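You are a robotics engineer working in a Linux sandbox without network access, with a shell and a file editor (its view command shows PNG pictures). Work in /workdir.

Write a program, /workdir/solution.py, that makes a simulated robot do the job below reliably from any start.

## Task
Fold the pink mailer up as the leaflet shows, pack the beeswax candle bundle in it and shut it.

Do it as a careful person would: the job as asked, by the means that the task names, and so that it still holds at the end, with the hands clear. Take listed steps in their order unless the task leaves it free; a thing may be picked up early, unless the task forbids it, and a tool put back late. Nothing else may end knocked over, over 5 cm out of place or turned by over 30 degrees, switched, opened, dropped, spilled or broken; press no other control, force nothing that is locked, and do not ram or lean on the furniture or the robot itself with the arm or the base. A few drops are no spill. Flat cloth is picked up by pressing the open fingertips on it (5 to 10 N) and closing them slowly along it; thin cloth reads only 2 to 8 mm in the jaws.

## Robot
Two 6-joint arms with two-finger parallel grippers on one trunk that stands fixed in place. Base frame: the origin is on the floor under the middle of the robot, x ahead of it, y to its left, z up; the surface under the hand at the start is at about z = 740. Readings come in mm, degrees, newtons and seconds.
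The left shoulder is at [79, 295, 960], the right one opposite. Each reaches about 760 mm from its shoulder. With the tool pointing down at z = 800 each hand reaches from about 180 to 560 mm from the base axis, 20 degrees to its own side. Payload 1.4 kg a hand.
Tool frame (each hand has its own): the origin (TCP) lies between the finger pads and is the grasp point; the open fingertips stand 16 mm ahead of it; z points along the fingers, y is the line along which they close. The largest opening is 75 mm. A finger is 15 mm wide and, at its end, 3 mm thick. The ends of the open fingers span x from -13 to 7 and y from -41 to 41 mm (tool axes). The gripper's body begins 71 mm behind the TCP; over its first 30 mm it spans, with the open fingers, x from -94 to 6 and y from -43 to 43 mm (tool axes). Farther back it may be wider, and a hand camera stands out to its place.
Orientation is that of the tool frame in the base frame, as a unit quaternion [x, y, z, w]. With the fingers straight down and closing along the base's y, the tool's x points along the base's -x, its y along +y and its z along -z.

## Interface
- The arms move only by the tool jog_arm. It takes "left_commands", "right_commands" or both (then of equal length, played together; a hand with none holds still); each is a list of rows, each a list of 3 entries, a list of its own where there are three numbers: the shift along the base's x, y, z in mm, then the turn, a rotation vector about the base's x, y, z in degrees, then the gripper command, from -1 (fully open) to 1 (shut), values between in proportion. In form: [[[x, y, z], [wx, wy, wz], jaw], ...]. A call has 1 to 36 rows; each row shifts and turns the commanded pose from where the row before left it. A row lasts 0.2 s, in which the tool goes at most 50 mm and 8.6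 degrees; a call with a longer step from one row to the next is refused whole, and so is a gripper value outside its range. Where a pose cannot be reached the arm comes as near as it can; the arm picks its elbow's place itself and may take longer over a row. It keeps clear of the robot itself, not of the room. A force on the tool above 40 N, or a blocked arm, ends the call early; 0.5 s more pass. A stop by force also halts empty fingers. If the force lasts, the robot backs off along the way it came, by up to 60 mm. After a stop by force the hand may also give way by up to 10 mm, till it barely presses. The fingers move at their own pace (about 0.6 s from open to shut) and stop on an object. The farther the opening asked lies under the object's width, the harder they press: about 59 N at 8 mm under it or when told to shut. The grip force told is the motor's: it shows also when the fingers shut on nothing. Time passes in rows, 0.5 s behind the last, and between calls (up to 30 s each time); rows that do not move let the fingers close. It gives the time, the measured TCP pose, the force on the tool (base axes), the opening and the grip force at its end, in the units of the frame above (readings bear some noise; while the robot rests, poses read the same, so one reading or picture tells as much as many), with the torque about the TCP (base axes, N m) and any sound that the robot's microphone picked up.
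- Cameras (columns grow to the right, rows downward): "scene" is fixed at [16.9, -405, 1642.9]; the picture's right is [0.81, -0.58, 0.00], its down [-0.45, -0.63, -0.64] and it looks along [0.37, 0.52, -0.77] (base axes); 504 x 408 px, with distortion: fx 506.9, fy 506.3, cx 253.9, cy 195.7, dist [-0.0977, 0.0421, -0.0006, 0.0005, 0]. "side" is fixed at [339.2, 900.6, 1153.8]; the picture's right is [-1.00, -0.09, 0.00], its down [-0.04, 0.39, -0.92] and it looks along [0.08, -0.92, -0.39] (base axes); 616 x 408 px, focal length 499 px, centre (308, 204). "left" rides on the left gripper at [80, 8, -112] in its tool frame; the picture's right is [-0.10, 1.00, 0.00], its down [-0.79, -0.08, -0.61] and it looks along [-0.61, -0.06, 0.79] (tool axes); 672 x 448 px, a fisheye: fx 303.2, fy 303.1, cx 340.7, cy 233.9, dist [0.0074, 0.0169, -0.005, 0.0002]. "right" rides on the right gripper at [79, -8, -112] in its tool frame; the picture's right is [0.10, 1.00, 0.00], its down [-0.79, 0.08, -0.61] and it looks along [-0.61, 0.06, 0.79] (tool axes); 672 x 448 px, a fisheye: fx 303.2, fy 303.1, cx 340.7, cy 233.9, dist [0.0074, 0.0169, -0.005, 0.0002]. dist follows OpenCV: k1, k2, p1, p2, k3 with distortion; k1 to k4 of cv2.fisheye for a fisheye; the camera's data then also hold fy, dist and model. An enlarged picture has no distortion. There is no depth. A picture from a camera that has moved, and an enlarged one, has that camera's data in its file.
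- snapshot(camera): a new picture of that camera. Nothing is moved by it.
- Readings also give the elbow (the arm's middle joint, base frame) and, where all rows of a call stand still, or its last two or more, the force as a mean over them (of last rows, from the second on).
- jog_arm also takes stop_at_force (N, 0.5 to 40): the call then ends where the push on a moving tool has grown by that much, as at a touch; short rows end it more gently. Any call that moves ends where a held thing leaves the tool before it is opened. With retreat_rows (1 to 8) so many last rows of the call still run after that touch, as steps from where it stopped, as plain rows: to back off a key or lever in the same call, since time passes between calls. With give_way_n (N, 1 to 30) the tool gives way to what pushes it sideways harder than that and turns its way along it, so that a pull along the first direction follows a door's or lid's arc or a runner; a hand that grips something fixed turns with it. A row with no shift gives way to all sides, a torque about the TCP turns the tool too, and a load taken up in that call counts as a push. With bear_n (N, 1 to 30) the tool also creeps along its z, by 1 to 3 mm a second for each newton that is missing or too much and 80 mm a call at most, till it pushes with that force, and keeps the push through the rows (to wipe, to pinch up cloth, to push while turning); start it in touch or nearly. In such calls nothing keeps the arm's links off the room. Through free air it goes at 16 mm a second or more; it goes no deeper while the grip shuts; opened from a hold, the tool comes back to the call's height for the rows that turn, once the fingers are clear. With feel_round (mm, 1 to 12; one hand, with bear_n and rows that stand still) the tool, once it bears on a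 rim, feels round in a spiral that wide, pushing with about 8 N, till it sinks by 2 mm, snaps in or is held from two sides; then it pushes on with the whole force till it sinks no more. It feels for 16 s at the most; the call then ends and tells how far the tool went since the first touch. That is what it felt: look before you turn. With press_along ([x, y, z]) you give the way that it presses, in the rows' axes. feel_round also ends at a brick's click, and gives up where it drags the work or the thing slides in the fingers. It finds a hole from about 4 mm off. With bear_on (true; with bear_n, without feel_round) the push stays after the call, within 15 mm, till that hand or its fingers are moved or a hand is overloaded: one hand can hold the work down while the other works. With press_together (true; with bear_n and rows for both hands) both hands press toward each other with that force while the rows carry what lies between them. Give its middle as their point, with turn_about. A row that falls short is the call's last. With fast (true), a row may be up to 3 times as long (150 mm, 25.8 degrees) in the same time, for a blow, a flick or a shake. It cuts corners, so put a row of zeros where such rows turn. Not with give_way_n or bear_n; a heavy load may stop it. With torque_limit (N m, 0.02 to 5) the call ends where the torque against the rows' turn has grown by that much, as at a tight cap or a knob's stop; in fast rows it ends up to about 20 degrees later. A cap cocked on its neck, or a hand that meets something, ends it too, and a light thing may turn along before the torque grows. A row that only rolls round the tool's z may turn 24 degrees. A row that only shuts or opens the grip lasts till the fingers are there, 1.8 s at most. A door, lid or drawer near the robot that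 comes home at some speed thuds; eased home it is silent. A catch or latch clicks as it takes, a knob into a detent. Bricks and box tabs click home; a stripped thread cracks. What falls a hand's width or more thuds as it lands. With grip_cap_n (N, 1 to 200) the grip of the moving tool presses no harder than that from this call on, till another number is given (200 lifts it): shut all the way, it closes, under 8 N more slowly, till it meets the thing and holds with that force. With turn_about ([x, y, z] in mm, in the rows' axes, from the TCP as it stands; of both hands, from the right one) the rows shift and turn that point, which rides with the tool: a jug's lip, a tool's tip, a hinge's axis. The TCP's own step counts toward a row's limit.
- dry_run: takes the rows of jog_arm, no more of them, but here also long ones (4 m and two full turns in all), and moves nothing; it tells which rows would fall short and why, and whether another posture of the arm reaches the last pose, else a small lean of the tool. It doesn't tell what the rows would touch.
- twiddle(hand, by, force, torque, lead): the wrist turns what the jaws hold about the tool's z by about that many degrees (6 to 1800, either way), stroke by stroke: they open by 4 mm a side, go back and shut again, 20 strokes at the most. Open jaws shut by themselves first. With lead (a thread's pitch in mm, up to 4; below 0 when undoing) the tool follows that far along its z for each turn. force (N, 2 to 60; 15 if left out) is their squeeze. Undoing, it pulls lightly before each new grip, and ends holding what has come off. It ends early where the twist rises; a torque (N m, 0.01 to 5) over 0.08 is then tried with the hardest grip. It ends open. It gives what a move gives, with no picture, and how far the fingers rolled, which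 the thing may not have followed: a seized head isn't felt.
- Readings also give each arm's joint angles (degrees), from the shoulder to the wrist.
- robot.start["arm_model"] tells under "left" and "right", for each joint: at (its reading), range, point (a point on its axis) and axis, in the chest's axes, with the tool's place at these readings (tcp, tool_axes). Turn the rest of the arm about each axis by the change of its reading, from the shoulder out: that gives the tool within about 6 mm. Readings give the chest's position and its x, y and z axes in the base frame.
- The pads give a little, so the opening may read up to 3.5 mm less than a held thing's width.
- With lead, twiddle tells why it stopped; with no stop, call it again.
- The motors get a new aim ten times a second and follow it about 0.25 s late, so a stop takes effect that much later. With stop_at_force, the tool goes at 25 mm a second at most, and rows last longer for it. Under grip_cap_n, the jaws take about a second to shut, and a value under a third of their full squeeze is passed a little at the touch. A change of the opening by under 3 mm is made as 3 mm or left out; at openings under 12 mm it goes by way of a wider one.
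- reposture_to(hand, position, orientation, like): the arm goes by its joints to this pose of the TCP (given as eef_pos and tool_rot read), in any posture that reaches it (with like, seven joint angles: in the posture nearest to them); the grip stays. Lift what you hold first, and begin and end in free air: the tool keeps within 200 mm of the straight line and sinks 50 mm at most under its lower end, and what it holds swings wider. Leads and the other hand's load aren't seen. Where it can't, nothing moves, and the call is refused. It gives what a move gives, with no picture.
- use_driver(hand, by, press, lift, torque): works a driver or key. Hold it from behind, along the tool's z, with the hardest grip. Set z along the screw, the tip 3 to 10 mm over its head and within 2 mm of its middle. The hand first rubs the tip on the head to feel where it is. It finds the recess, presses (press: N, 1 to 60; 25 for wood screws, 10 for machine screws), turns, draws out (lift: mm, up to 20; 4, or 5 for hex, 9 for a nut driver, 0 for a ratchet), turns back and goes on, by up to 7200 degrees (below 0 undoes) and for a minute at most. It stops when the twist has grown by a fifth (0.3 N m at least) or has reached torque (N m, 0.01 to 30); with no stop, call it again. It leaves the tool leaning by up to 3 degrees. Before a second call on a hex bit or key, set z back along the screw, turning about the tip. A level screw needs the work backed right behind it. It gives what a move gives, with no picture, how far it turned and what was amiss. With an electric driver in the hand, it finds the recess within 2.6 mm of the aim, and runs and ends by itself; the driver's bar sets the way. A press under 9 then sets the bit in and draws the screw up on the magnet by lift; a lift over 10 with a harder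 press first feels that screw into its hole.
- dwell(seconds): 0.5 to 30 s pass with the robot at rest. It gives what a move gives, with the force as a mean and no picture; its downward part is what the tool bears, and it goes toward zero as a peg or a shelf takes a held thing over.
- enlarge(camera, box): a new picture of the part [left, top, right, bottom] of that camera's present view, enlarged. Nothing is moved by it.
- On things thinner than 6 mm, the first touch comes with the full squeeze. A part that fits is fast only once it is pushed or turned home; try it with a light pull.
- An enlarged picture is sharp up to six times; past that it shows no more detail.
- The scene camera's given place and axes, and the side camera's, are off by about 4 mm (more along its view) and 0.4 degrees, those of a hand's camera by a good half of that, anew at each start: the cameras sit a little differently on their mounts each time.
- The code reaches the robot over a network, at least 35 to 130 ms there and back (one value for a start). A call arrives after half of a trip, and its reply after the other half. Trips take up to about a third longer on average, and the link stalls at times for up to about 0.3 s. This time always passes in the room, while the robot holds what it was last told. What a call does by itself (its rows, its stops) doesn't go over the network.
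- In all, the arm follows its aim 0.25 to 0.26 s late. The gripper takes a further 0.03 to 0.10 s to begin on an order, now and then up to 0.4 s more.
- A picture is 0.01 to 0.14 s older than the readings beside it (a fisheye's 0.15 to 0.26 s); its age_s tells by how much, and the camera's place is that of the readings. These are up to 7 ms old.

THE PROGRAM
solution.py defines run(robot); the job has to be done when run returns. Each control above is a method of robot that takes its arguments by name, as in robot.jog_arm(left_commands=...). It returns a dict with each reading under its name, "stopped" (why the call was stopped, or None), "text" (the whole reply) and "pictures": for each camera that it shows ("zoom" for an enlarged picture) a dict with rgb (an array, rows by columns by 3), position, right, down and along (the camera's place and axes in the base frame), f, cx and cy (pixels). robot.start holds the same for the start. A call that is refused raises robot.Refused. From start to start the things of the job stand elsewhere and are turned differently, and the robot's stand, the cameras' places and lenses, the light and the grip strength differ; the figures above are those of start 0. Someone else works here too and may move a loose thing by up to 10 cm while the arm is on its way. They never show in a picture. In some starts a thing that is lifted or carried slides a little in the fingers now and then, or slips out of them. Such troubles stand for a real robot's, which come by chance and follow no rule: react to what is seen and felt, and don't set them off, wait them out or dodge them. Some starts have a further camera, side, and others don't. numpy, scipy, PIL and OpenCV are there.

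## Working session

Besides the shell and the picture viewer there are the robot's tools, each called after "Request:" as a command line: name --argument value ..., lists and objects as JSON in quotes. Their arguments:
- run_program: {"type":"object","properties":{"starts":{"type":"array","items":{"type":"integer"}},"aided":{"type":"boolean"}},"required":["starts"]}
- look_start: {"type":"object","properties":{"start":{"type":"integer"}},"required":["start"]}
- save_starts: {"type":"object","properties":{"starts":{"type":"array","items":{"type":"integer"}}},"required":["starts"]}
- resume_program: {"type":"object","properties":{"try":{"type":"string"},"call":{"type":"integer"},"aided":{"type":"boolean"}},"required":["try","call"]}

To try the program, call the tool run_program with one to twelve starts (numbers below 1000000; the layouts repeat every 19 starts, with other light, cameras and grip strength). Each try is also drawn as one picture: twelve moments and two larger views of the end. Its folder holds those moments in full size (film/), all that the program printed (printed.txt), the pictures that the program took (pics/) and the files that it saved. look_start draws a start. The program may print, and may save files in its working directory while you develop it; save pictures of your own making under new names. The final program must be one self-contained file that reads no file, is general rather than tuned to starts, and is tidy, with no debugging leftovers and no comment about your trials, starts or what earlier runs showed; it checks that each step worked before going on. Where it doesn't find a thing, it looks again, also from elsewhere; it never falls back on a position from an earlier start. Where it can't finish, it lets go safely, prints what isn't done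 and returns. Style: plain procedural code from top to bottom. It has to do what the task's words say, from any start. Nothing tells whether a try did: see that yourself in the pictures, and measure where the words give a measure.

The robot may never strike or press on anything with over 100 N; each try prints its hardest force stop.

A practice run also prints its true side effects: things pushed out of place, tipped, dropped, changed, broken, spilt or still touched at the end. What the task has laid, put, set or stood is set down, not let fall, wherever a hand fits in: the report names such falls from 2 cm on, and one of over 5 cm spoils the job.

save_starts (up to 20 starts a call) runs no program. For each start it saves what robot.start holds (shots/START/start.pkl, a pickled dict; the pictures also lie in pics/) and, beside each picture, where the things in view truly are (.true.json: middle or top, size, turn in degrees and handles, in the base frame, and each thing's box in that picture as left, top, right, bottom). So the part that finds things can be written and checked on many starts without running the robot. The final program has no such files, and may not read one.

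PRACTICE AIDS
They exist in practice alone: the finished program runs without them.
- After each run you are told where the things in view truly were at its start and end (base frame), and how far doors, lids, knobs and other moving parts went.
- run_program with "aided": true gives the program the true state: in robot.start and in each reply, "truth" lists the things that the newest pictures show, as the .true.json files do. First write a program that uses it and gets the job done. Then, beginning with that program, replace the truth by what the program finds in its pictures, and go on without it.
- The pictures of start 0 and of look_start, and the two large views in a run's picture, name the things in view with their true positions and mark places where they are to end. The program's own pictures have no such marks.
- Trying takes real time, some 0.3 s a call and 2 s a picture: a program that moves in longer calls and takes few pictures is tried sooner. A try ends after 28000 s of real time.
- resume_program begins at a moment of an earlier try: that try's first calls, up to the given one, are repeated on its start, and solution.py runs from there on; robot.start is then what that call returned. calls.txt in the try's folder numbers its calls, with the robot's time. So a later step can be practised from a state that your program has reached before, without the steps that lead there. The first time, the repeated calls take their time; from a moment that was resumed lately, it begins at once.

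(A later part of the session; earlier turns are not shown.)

```bash
cd /workdir; cat src/d_steps.py
```

```text
# ---------------------------------------------------------------- small deeds

def bent(name, degrees, spread, shaken=3):
    """A flap has been worked on, which may also have shifted the mailer."""
    for flap in list(PANELS)[1:]:
        expect(flap, angle(flap), 1.5)
    expect(name, degrees, spread)
    expect("place", value("place"), np.array([1, 1, 0.4]) * shaken)


def hover(hand, aim):
    """Takes the hand to a pose over the mailer and looks, till the mailer is found to lie still."""
    for _ in range(3):
        goal = aim()
        higher = max(aimed(hand)["tip"][2] - goal["tip"][2] - 40, 0)
        above = [pose(goal["tip"] + part * higher * UP, goal["tool"], goal["gap"]) for part in (1, 0.6, 0.3)]
        move({hand: [step for step in above if within_reach(hand, [step])][:1] + [goal]}, rest=2, free=True)
        if look(hand) < 12:
            return
    raise Trouble("the mailer does not stay in place")


def hold(hand, side, point, roll, lean, press=20, floor=0):
    """Presses the fingers on the card or the table, so that the other hand can work on the mailer."""
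    aside = np.array(point) + 0.2 * np.array(lean)
    hover(hand, lambda: at(side, (*aside, 100), roll, lean))
    move({hand: [at(side, (*aside, floor + 25), roll, lean)]}, step=20)
    move({hand: [at(side, (*point, floor + 7), roll, lean)]}, step=7, free=True)
    move({hand: [at(side, (*point, floor + 2), roll, lean, push=(0, 0, -press))]}, step=3)
    print('hold', err(hand))


def stroke(hand, path, press):
    """The poses that take pressed fingers along a path on the table, flat side first, or None out of reach."""
    ways = np.gradient(path, axis=0)
    ways /= np.linalg.norm(ways, axis=1)[:, None]
    rear = np.degrees(np.arctan2(*-ways.mean(0)[1::-1]))
    for heading in rear + np.array([0, 30, -30, 60, -60, 90, -90, 120, -120]):
        goals = [standing(hand, point, heading, press * (0.55 * way - UP)) for point, way in zip(path, ways)]
        above = [pose(goal["tip"] + 60 * UP, goal["tool"]) for goal in (goals[0], goals[-1])]
        if within_reach(hand, above + goals):
            return goals
    return None


def slide(hand, goals):
    """Sets the fingers down at the first of these poses, takes them through the others and lifts them."""
    tip, tool, push = goals[0]["tip"], goals[0]["tool"], goals[0]["push"]
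    move({hand: [pose(tip + 60 * UP, tool, 0), pose(tip + 25 * UP, tool)]})
    move({hand: [pose(tip + 6 * UP, tool)]}, step=7, free=True)
    move({hand: [pose(tip, tool, push=push * [0, 0, 1, 0, 0, 0])]}, step=3)
    print('z', end=' ')
    for k in range(1, len(goals), 2):
        print((measured(hand)[0][2] - TABLE).round(1), end=' ')
        move({hand: goals[k:k + 2]}, step=10)
    print((measured(hand)[0][2] - TABLE).round(1), err(hand))
    move({hand: [raised(hand, 1), raised(hand, 60)]})


def drag_blank(shift):
    """Draws the flat blank over the table, pressing on its middle line."""
    spots = from_box([(0, v, 2) for v in (0, 30, 80, 130, 170)])
    for part in (1, 0.6, 0.3):
        for spot in spots[np.argsort(abs(spots[:, 0] + shift[0] / 2 - 350))]:
            hand = "left" if spot[1] + part * shift[1] / 2 > 0 else "right"
            goals = stroke(hand, np.linspace(spot, spot + part * shift, 5), 12)
            if goals:
                slide(hand, goals)
                return hand
    raise Trouble("the blank lies out of reach")


def let_go(hand):
    """Takes the push off, draws the fingers back along their length and parks the hand."""
    now = aimed(hand)
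    clear = pose(now["tip"] + 15 * UP, now["tool"])
    drawn = pose(clear["tip"] + 50 * UP - 60 * now["tool"][:, 2], now["tool"])
    move({hand: [raised(hand, 1), clear, drawn, parked(hand)]})


def pinch_pose(flap, tilt, gap, z, press=0, share=1.0, inset=17):
    out = flap["out"]
    return at(1, (*(flap["crease"] - inset * out), z), flap["roll"], -tilt * out, gap, -out, (0, 0, -press), share)


def pinch_up(hand, flap, rise):
    """Raises a flap some way: one finger stands on the card behind the crease, the other takes the edge up."""
    wide = flap["length"] + 23
    hover(hand, lambda: pinch_pose(flap, 0, wide, 70))
    start = max(angle(flap["name"]), 0)
    span = flap["length"] * cos(start) - start / 15
    move({hand: [pinch_pose(flap, -1.5, wide, 25)]})
    move({hand: [pinch_pose(flap, -1.5, wide, 7)]}, step=7, free=True)
    move({hand: [pinch_pose(flap, -1.5, wide, 3), pinch_pose(flap, -1.5, wide, 1, 10, 0.5)]}, step=3)
    pressed = pinch_pose(flap, -1.5, span + 17, 1, PRESS, 0.8)
    move({hand: [pinch_pose(flap, -1.5, span + 17, 1, 10, 0.5), pressed]})
    move({hand: [dict(pressed, gap=span + 10)]}, rest=0, grip_cap_n=14)
    print(f"w{opening(hand)-span:.1f},g{S['reading'][hand+'_finger_force']:.0f}", end=' ')
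    bent(flap["name"], start + 15, 10)
    move({hand: [dict(pinch_pose(flap, tilt, span + 12 * cos(tilt), 1, PRESS - tilt / 12, 1, 12), gap=span - 1 - tilt / 12)
                 for tilt in rise * sin(np.linspace(4, 90, 20))]}, rest=0)
    print(f"w{opening(hand)-span:.1f},g{S['reading'][hand+'_finger_force']:.0f},a{tru(flap['name']):.0f}")
    move({hand: [pinch_pose(flap, rise, wide - 5, 1, 8, 1, 12), pinch_pose(flap, rise - 5, wide, 1, 3, 1, 12)]},
         rest=2, grip_cap_n=200)
    move({hand: [pinch_pose(flap, rise - 5, wide, 4, inset=12), pinch_pose(flap, rise / 2, wide, 70, inset=4)]}, rest=2)
    look(hand);show('pinched')


def raise_flap(hand, flap, rise, least):
    for _ in range(6):
        if angle(flap["name"]) < least:
            try:
                pinch_up(hand, flap, rise)
            except Trouble as trouble:
                print(trouble)
                move({hand: [raised(hand, 3, 75)]}, rest=3, grip_cap_n=200)
                move({hand: [raised(hand, 70)]}, rest=2)
                look(hand)
    if angle(flap["name"]) < least:
        raise Trouble(f"the {flap['name']} does not come up")


def over_bundle(centre, heading, lean, height, gap=None):
    """The right hand's pose across a bundle whose one end points along the heading."""
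    return pose((*centre, TABLE + height), yawed(heading) @ turned([0, lean, 0]) @ DOWN, gap)


def easy_grip(bundle):
    """The heading and lean in which the right hand reaches a bundle best."""
    centre, yaw = bundle["centre"], bundle["yaw"]
    outward = np.degrees(np.arctan2(centre[1] + 300, centre[0] - 60))
    heading = outward / 2 + wrap(2 * (yaw - outward / 2)) / 2
    lean = np.clip((340 - centre[0]) / 3, 0, 30) * cos(heading)
    return heading, lean - np.clip((np.hypot(centre[0] - 60, centre[1] + 300) - 430) / 3, 0, 30) * cos(heading - outward)


def take_bundle(bundle, grip_for):
    """Looks at the bundle from above, grips it across its middle and lifts it."""
    for _ in range(4):
        heading, lean = grip_for(bundle)
        spot = bundle["centre"] + (lean - 10) * np.array([cos(heading), sin(heading)])
        move({"right": [over_bundle(spot, heading, lean, 85, 75)]}, rest=2, free=True)
        last, bundle = bundle, find_bundle(take_picture("right"))
        print('bundle', bundle, S['true']['bundle'],err('right'))
        if bundle["whole"] and np.linalg.norm(bundle["centre"] - last["centre"]) < 20:
            break
    place = bundle["centre"], *grip_for(bundle)
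    move({"right": [over_bundle(*place, 55)]}, free=True)
    move({"right": [over_bundle(*place, 8)]}, step=12)
    move({"right": [over_bundle(*place, 8, 0)]}, rest=6, grip_cap_n=15)
    print('bundle grip', opening("right"))
    move({"right": [over_bundle(*place, 90)]}, step=20, holding=True)


def put_bundle(grip):
    """Lowers the bundle to where the hand has that pose, and lets go."""
    move({"right": [lifted(grip, 80), lifted(grip, 18)]}, step=20, holding=True)
    move({"right": [grip]}, step=6)
    move({"right": [dict(grip, gap=60)]}, rest=3, grip_cap_n=200)
    move({"right": [raised("right", 75)]}, step=15)


def pack(bundle):
    take_bundle(bundle, lambda seen: (20 + wrap(2 * (seen["yaw"] - 20)) / 2, -20))
    move({"right": [at(1, (u, -30, 90), 180, (20, -11), None) for u in (200, 0)]}, step=20, holding=True)
    put_bundle(at(1, (0, 7, 11), 180, (20, -11), None))


def flap_at(name, along, roll):
    """The place on a flap of the flat blank where a hand works, and the hand's roll there."""
    panel = PANELS[name]
    out = cross(UP, panel["axis"])[:2]
    crease = panel["crease"][:2] + along * abs(panel["axis"][:2])
    return dict(name=name, crease=crease, out=out, length=((panel["outline"] - crease) @ out).max(), roll=roll)


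def on_flap(flap, radius, degrees, gap=None, press=0):
    """Fingers in line with a flap that stands at that angle, their tips at that distance from its crease."""
    point = (*(flap["crease"] + radius * cos(degrees) * flap["out"]), CARD + radius * sin(degrees))
    return at(1, point, flap["roll"], (90 - degrees) * flap["out"], gap, push=(0, 0, -press))


def stand_up(hand, flap):
    """Shuts upright fingers on a raised flap and rises with it; gives the tips' distance from the crease."""
    length, start = flap["length"], angle(flap["name"])
    depth = min(length * sin(start) - 3.5, 24)

    def grip(degrees, gap, spare, z=0):
        point = flap["crease"] + (length * cos(degrees) + spare - gap / 2) * flap["out"]
        return at(1, (*point, CARD / 2 + length * sin(degrees) - depth + z), flap["roll"], gap=gap)

    hover(hand, lambda: grip(start, 66, 12, 65))
    move({hand: [grip(start, 66, 12, 25)]})
    move({hand: [grip(start, 66, 12)]}, step=6, free=True)
    widest = depth * cos(start) / sin(start) + 4
    way = [grip(start, gap, (gap - widest) / 5) for gap in np.linspace(66, widest, 5)[1:]]
    for gap in np.arange(widest - 4, 13, -4):
        way.append(dict(grip(np.degrees(np.arctan2(depth, gap - 3)), gap, 0, 1), gap=gap - 3))
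    move({hand: way + [on_flap(flap, length - depth, 90, 0)]}, step=5, rest=3)
    print(err(hand))
    if opening(hand) < 0.8:
        raise Trouble(f"the fingers missed the {flap['name']}")
    return length - depth


def carry_poses(grip, goal):
    """The poses that take a grip on the mailer along as the mailer goes to a new place (x, y, yaw)."""
    turn = wrap(goal[2] - value("place")[2])
    end = np.array([*goal[:2], TABLE]) + yawed(turn) @ (grip["tip"] - box_frame()[1])
    return [pose(grip["tip"] + part * (end - grip["tip"]), yawed(part * turn) @ grip["tool"]) for part in np.linspace(0, 1, 7)]


def choose_handle(station):
    """A hand and a place on a flap that serve to raise that flap and to carry the blank by it."""
    if value("place")[2] > -72:
        flaps = [flap_at("front", along, 0) for along in (25, -25, 50, -50, 72)]
    else:
        flaps = [flap_at("right wing", 167, 90), flap_at("right back ear", 76, 90)]
    for rise in (50, 44, 38):
        for flap in flaps:
            goals = [pinch_pose(flap, 0, 70, 70), pinch_pose(flap, -2, 66, 1, PRESS, 0.7),
                     pinch_pose(flap, rise, 55, 1, PRESS, 1, 12), pinch_pose(flap, rise / 2, 75, 60, inset=4),
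                     pinch_pose(flap, 0, 75, 65, inset=4), *carry_poses(on_flap(flap, 30, 90), station)]
            for hand in ARM:
                if within_reach(hand, goals):
                    return hand, flap, rise
    return None


def carry(hand, goal):
    """Slides the mailer to a new place (x, y, yaw) by the flap in the hand, and lets go."""
    move({hand: carry_poses(raised(hand, 2), goal)}, step=15, swivel=5)
    show('carried');print(err(hand))
    move({hand: [raised(hand, -2, 50)]}, rest=2)
    move({hand: [raised(hand, 65)]}, step=15)
    expect("place", goal, [10, 10, 3])


def over_fold(hand, flap, radius, peak):
    """Bends the flap in the hand on to that angle, so that it stays nearly upright, and lets go."""
    move({hand: [on_flap(flap, radius, a, None, (a - 80) / 14) for a in np.linspace(90, peak, 9)]}, swivel=4, rest=2)
    S["robot"].dwell(seconds=8)
    show('overfolded');print(err(hand))
    move({hand: [on_flap(flap, radius, a) for a in np.linspace(peak, 105, 7)]}, swivel=5, rest=0)
    move({hand: [on_flap(flap, radius, 100, 50)]}, rest=2)
    move({hand: [raised(hand, 65)]}, step=15, rest=2)


def on_tuck(radius, degrees, lean=0, force=0, gap=None):
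    """The left hand's grip on the tuck where the back wall and lid stand at that angle."""
    way, finger = np.array([0, cos(degrees), sin(degrees)]), np.array([0, -sin(lean), cos(lean)])
    return at(1, (10, 54, CARD) + 155 * way + radius * finger, 0, (0, -lean), gap, push=force * cross((1, 0, 0), way))


def fold_back():
    """Swings the lid over by its tuck; the other hand holds the base down, then keeps it from sliding."""
    flap = flap_at("tuck", 10, 0)
    raise_flap("left", flap, 44, 26)
    hold("right", 1, (25, 28), 0, (0, -25))
    radius = stand_up("left", flap)
    move({"left": [on_tuck(radius, a, 0, min(a / 6, 2)) for a in range(0, 85, 6)]}, step=18, rest=0)
    move({"left": [on_tuck(radius, a) for a in range(78, 40, -6)]}, step=18);show('lid')
    let_go("right")
    expect("back", 38, 5)
    expect("lid", 3, 3)
    expect("tuck", 48, 5)
    hold("right", 1, (15, -58), 0, (0, -58), 8)
    lean = max(a for a in range(0, 35, 5) if a == 0 or within_reach("left", [on_tuck(radius, 146, a, 3)]))
    over = [on_tuck(radius, a, lean * np.clip(a / 50 - 1, 0, 1), min(a / 30 - 1, 3)) for a in range(44, 147, 6)]
    move({"left": over[:15]}, step=18)
    show('back');print(lean, err('left'), err('right'))
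    let_go("right")
    show('back');print(lean, err('left'))
    move({"left": over[15:]}, step=12)
    show('back');print(lean, err('left'))
    S["robot"].dwell(seconds=8)
    move({"left": [on_tuck(radius, a, lean * (a - 86) / 60) for a in range(140, 85, -6)]}, step=18, rest=0)
    move({"left": [on_tuck(radius, 88, gap=70)]}, rest=2)
    move({"left": [raised("left", 50)]}, rest=2)
    bent("back", 82, 8, 6)
    expect("tuck", 0, 12)
    for name in ("right wing", "left back ear", "right back ear"):
        expect(name, angle(name) - 8, 6)
    look("left")


def worker(side):
    """The hand on that side of the mailer while the lid is at the far side."""
    return "right" if side > 0 else "left"


def named(side, part):
    return worker(side) + " " + part


def hold_base(side):
    hold(worker(-side), side, (-33, -8), 10, (-35, -12), 16)


def on_ear(side, wall, degrees, off=0, force=0):
    """Shut fingertips low on the outer face of a wall's ear that is turned in by that angle."""
    k = 1 if wall == "back" else -1
    up = np.array([0, k * cos(angle(wall)), sin(angle(wall))])
    outside = np.array([0, k * sin(angle(wall)), -cos(angle(wall))])
    along = cos(degrees) * np.array([1, 0, 0]) - sin(degrees) * outside
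    face = sin(degrees) * np.array([1, 0, 0]) + cos(degrees) * outside
    point = np.array([92.4, k * 54, CARD / 2]) + 32 * along + 14 * up + (7 + off) * face
    lean = (33, np.clip(12 - degrees / 2.2, -28, 12)) if wall == "back" else (32, degrees / 15 - 10)
    return at(side, point, 28, lean, push=-force * face * [1, 1, 0])


def fold_ear(side, wall):
    hand, name = worker(side), named(side, wall + " ear")
    start = angle(name) - 4
    hover(hand, lambda: drawn_back(on_ear(side, wall, start, 14), 80))
    move({hand: [on_ear(side, wall, start, 14)]}, step=15, free=True)
    way = [on_ear(side, wall, a, force=min(1.5, (a - start) / 20)) for a in np.linspace(start, 148, 16)]
    move({hand: way}, step=8)
    show(name, only=(name, wall));print(err(hand))
    S["robot"].dwell(seconds=4)
    move({hand: [on_ear(side, wall, a) for a in np.linspace(140, 80, 7)] + [on_ear(side, wall, 80, 25)]}, step=12)
    move({hand: [raised(hand, 70)]}, rest=2)
    bent(name, 84, 8, 1)
    look(hand)


def flatten(hand, flap):
    """Presses a raised flap back on the table."""
    spot = flap["crease"] + 0.65 * flap["length"] * cos(angle(flap["name"])) * flap["out"]
    move({hand: [at(1, (*spot, 70), flap["roll"]), at(1, (*spot, 30), flap["roll"])]})
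    spot = flap["crease"] + 0.65 * flap["length"] * flap["out"]
    move({hand: [at(1, (*spot, 8), flap["roll"]), at(1, (*spot, 2), flap["roll"], push=(0, 0, -8))]}, step=5)
    S["robot"].dwell(seconds=6)
    move({hand: [raised(hand, 1), raised(hand, 70)]}, step=15, rest=2)
    bent(flap["name"], 22, 6)


def ray(degrees):
    return np.array([cos(degrees), 0, sin(degrees)])


def under_side(side, degrees, off=0, height=0, push=(0, 0, 0)):
    """The outer finger's pad at the end of a side flap that stands at that angle."""
    point = (95.7 + off, 0, height) + np.interp(degrees, (20, 70), (108, 97)) * ray(degrees)
    return at(side, point, 90, (12, -degrees / 3.3), 45, (1, 0), push)


def lift_side(side):
    """Takes the end of a side flap up by the friction of a finger's pad."""
    hand, name = worker(side), named(side, "outer")
    hover(hand, lambda: under_side(side, 0, 10, 70))
    move({hand: [under_side(side, 0, 10, 25)]})
    move({hand: [under_side(side, 0, 10, 6)]}, step=7, free=True)
    move({hand: [under_side(side, 0, 10, 0, (0, 0, -4)), under_side(side, 0, push=(-7, 0, -3))]}, step=3)
    way = [under_side(side, a, push=(np.interp(a, (10, 70), (-7, -2)), 0, 0)) for a in range(2, 85, 4)]
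    move({hand: way[:3]}, step=2, rest=0)
    move({hand: way[3:6]}, step=4, rest=0)
    move({hand: way[6:]}, step=8)
    show('lift', only=('outer', 'top', 'inner'))
    move({hand: [under_side(side, a) for a in (70, 60, 50)] + [under_side(side, 45, 30)]}, step=15)
    move({hand: [raised(hand, 60)]}, rest=2)
    bent(name, 44, 10, 1)
    for part in ("top", "inner"):
        expect(named(side, part), 4, 4)
    look(hand)


def folded(side, name, point, folds):
    """Where a point of a panel lies with these folds; both points are mirrored in u where side is -1."""
    point = np.array(point) * [side, 1, 1]
    for hinge in hinges_of(name)[::-1]:
        panel = PANELS[hinge]
        fold = about(panel["axis"], np.radians(folds.get(hinge, angle(hinge))))
        point = panel["crease"] + fold @ (point - panel["crease"])
    return point * [side, 1, 1]


def behind_wall(side, wall, degrees, off=0):
    """Shut fingertips behind the end of the front wall, or behind the wing that the back wall carries."""
    if wall == "front":
        return at(side, folded(side, wall, (86, -94, -5 - off), {wall: degrees}), 28, (33, -14))
    return at(side, folded(side, named(side, "wing"), (110, 150, -7 - off), {wall: degrees}), 28, (35, 0))


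def square_wall(side, wall):
    """Pushes a wall upright again."""
    hand, start = worker(side), angle(wall)
    hover(hand, lambda: drawn_back(behind_wall(side, wall, start, 16), 50))
    move({hand: [behind_wall(side, wall, start, 16)]}, step=15, free=True)
    move({hand: [behind_wall(side, wall, start), behind_wall(side, wall, 95, -2)]}, step=6, rest=2)
    show('squared', only=(wall, 'lid','wing'));print(err(hand))
    move({hand: [behind_wall(side, wall, 80, 16), drawn_back(behind_wall(side, wall, 80, 16), 50)]}, step=12, rest=2)
    bent(wall, 86, 4, 1)
    look(hand)


def on_side(side, outer, turn, radius, lean, spare, push=(0, 0), off=0):
    """The inner fingertip on a side flap that is turned in at its top; the outer pad is behind that crease."""
    reach = radius * ray(outer + turn) + (4.3 + off) * ray(outer + turn - 90)
    point = (95.7, -12, CARD / 2) + 51 * ray(outer) + reach
    gap = max(1.5 + reach @ ray(180 - lean) + spare, 0)
    return at(side, point, 90, (lean, np.interp(lean, (24, 45), (-29, -16))), gap, (-1, 0), (push[0], 0, push[1]))


def over_side(side, turn):
    """The inner fingertip on the inner wall, rolled over by that angle; the outer one backs the outer wall."""
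    point = (96, -12, 56) + 7 * ray(92 + turn / 2) + np.interp(turn, (110, 160), (37, 51)) * ray(90 + turn)
    lean = (np.interp(turn, (100, 165), (20, 3)), -29)
    return at(side, point, 90, lean, (97 - point[0]) / cos(lean[0]), (-1, 0), (-4, 0, -5))


def roll_side(side):
    """Stands the outer wall up, rolls the inner wall over the ears and sets its tabs into the mouths of the slots."""
    hand, start = worker(side), angle(named(side, "outer"))
    O=('front','back','outer', 'top', 'inner')
    turn = angle(named(side, "top")) + angle(named(side, "inner"))
    hover(hand, lambda: lifted(on_side(side, start, turn, 45, 40, 0, off=25), 40))
    move({hand: [on_side(side, start, turn, 45, 40, 0, off=18)]}, step=15, free=True)
    way = [on_side(side, a, turn, 42, 40 - (a - start) / 3, 0) for a in np.linspace(start, 90, 7)]
    way += [on_side(side, 90, a, 40, 22, 20, -3 * ray(a)[::2]) for a in np.linspace(turn + 10, 85, 8)]
    move({hand: way}, step=6)
    show('over', only=O);print(err(hand))
    move({hand: [over_side(side, turn) for turn in range(100, 161, 10)]}, step=5, rest=0)
    move({hand: [at(side, (83, -12, 7), 90, (0, -29), 28, push=(-4, 0, -6))]}, rest=2)
    show('deep', only=O);print(err(hand))
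    move({hand: [at(side, (92, -12, 9), 90, (0, -26), 4)]}, step=3, rest=4)
    show('squeezed', only=O[2:]);print(err(hand))
    move({hand: [at(side, (88.5, -12, 9), 90, (0, -26), 4, (-1, 0), (6, 0, 0))]})
    for push in ((6, 0, 0), (9, 0, -8)):
        move({hand: [at(side, (88.5, -12, 9), 90, (0, -26), 14, (-1, 0), push)]}, rest=4)
    show('dragged', only=O[2:]);print(err(hand))
    move({hand: [at(side, (86, -12, 9), 90, (2, -26), 22, (-1, 0))]}, rest=3)
    move({hand: [at(side, (92, -15, 65), 90, (0, -28), 36), at(side, (100, -15, 100), 90, (10, -25), 36)]}, step=15)
    for part, degrees in (("outer", 90), ("top", 75), ("inner", 104), ("front ear", 90), ("back ear", 90)):
        bent(named(side, part), degrees, 4, 1)


def click_side(side):
    """Presses on top of the double wall till its tabs click into the base."""
    hand = worker(side)
    hover(hand, lambda: at(side, (88, -15, 100), 20, (10, -15)))
    move({hand: [at(side, (88, -15, 62), 20, (10, -15))]}, step=7, free=True)
    for press in (6, 14):
        move({hand: [at(side, (88, -15, 54), 20, (10, -15), push=(0, 0, -press))]}, step=3, rest=2)
        show(press, only=('outer', 'top', 'inner'));print(err(hand))
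    move({hand: [raised(hand, 1), raised(hand, 50)]}, rest=2)
    for name, degrees in ((named(side, "top"), 86), (named(side, "inner"), 94), ("front", 88), ("back", 88)):
        expect(name, degrees, 3)


def on_wing(side, degrees, off=0, force=0):
    """Shut fingertips low on the outer face of a lid wing that is turned in by that angle."""
    point = folded(side, named(side, "wing"), (112, 153, -6 - off), {named(side, "wing"): degrees})
    face = np.array([sin(degrees), cos(degrees), 0])
    return at(side, point, 28, (33, np.clip(12 - degrees / 2.6, -32, 12)), push=-force * face)


def fold_wing(side):
    hand, name = worker(side), named(side, "wing")
    start = angle(name) - 4
    hover(hand, lambda: drawn_back(on_wing(side, start, 14), 50))
    move({hand: [on_wing(side, start, 14)]}, step=15, free=True)
    way = [on_wing(side, a, force=min(3, (a - start) / 12)) for a in np.linspace(start, 172, 20)]
    for k in range(0, 20, 5):
        steer(hand, way[k:k + 5], 6)
        show(name, only=(name, 'lid'));print(err(hand),np.degrees(ARM[hand]['strain']))
    S["robot"].dwell(seconds=5)
    ease(hand)
    move({hand: [on_wing(side, a) for a in np.linspace(150, 80, 7)] + [on_wing(side, 80, 25)]}, step=12)
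    move({hand: [raised(hand, 40)]}, rest=2)
    bent(name, 90, 8, 1)
    look(hand)


def round_tuck(lid, tuck, gap=None, force=0, radius=25):
    """The right hand's fingers in line with the tuck, one on each face."""
    point = folded(1, "tuck", (40, 209.7 + radius, CARD / 2), {"lid": lid, "tuck": tuck})
    goal = at(1, point, 180, (28, 0), gap, push=(0, force, 0))
    return dict(goal, tool=turned(box_frame()[0][:, 0] * (angle("back") + lid + tuck - 90)) @ goal["tool"])


def fold_tuck():
    """Bends the tuck forward and the lid back."""
    O=('lid','tuck','wing')
    hover("right", lambda: round_tuck(angle("lid"), angle("tuck") + 14, 60, radius=62))
    lid, tuck = angle("lid"), angle("tuck")
    move({"right": [round_tuck(lid, tuck + 10, 60)]}, step=10, free=True)
    move({"right": [round_tuck(lid, tuck + 10, 0)]}, rest=4)
    show('gripped',only=O);print(err('right'))
    move({"right": [round_tuck(lid - a / 6, a, None, a / 30) for a in range(10, 61, 10)]}, step=8, swivel=4)
    show('leant',only=O);print(err('right'))
    move({"right": [round_tuck(-a, 50 + a * 1.1, None, 4) for a in range(15, 46, 5)]}, step=8, swivel=4)
    show('back');print(err('right'))
    S["robot"].dwell(seconds=5)
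    move({"right": [round_tuck(-a, 10 + a * 2) for a in range(40, 19, -5)]}, step=10)
    move({"right": [round_tuck(-20, 50, 50)]}, rest=2)
    move({"right": [round_tuck(-20, 50, 50, radius=75)]}, step=12, rest=2)
    bent("lid", -18, 8, 1)
    expect("tuck", 48, 8)
    look("right")


def behind_corner(u, v, z, force=0):
    return at(-1, (u, v, z), 95, (50, 0), push=(0, -force, 0))


def back_stop():
    """Sets the left hand's fingers behind the mailer, so that it cannot slide away."""
    hover("left", lambda: behind_corner(130, 70, 75))
    move({"left": [behind_corner(110, 74, 42), behind_corner(74, 74, 30)]}, step=10, free=True)
    move({"left": [behind_corner(74, 60, 30)]}, step=4, rest=2)
    bent("back", angle("back"), 0)


def on_lid(lid, tuck, force=0, press=0, off=0):
    """The right hand's near fingertip on the tuck's outer face; the far one is over the lid and may press on it."""
    point = folded(1, "tuck", (-40, 243, -off - np.interp(lid + tuck, (60, 150), (3, 0))), {"lid": lid, "tuck": tuck})
    way = angle("back") + lid + tuck
    lean = lid - np.degrees(np.arccos((33 * sin(tuck) + 2.5) / 46)) if press else 20
    goal = at(1, point, 180, (20, -lean), 46, (0, -1), (0, -force * sin(way), force * cos(way)))
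    goal["push"] += at(1, point, 180, (20, -lean), 46, (0, 1), (0, -press * cos(lid), -press * sin(lid)))["push"]
    return goal


def atop_lid(lid, lean, press):
    """The right hand's far fingertip on the lid."""
    return at(1, folded(1, "lid", (-40, 170, -2), {"lid": lid}), 180, (20, lean), 46, (0, 1), (0, 0, -press))


def shut_lid():
    O=('lid','tuck','wing')
    move({"right": [at(1, (10, -35, 120), 180, (20, -20)), at(1, (20, 0, 230), 180, (25, -25), 46)]})
    back_stop();show('stop');print(err('left'))
    hover("right", lambda: lifted(on_lid(angle("lid"), angle("tuck"), off=12), 25))
    lid, tuck = angle("lid"), angle("tuck")
    move({"right": [on_lid(lid, tuck, off=12)]}, step=10, free=True)
    move({"right": [on_lid(lid, tuck + 2, 1)]}, step=5)
    place, stop, backing = value("place").copy(), to_box(measured("left")[0])[1], aimed("left")
    for *stage, back in ((25, 64, 3, 0, 0), (42, 72, 3, 0, 0), (52, 85, 4, 0, 0), (56, 100, 5, 0, 2), (58, 113, 6, 1, 4),
                         (64, 113, 6, 3, 4), (72, 111, 6, 3, 4)):
        move({"left": [dict(backing, push=behind_corner(0, 0, 0, back)["push"])]}, rest=0)
        steer("right", [on_lid(*stage)], 7, 4)
        value("place")[:2] += (to_box(measured("left")[0])[1] - stop) * box_frame()[0][:2, 1]
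        show(stage);print(err('right'),value('place')-place)
    photo('lid',(0,-50,60),60,'scene')
    move({"left": [backing], "right": [atop_lid(73, -15, 5)]}, rest=0)
    ease("right")
    move({"right": [atop_lid(76, 0, 6)]}, swivel=4);show('turned');print(err('right'))
    move({"right": [atop_lid(91, 8, 10)]}, step=4, swivel=3)
    show('pressed');print(err('right'))
    S["robot"].dwell(seconds=6)
    move({"right": [raised("right", 1), raised("right", 60)]}, step=10, rest=3)
    show('free')
    move({"left": [behind_corner(80, 74, 32), behind_corner(130, 74, 75), parked("left")]})
    move({"right": [parked("right")]});S["robot"].dwell(seconds=20)
```

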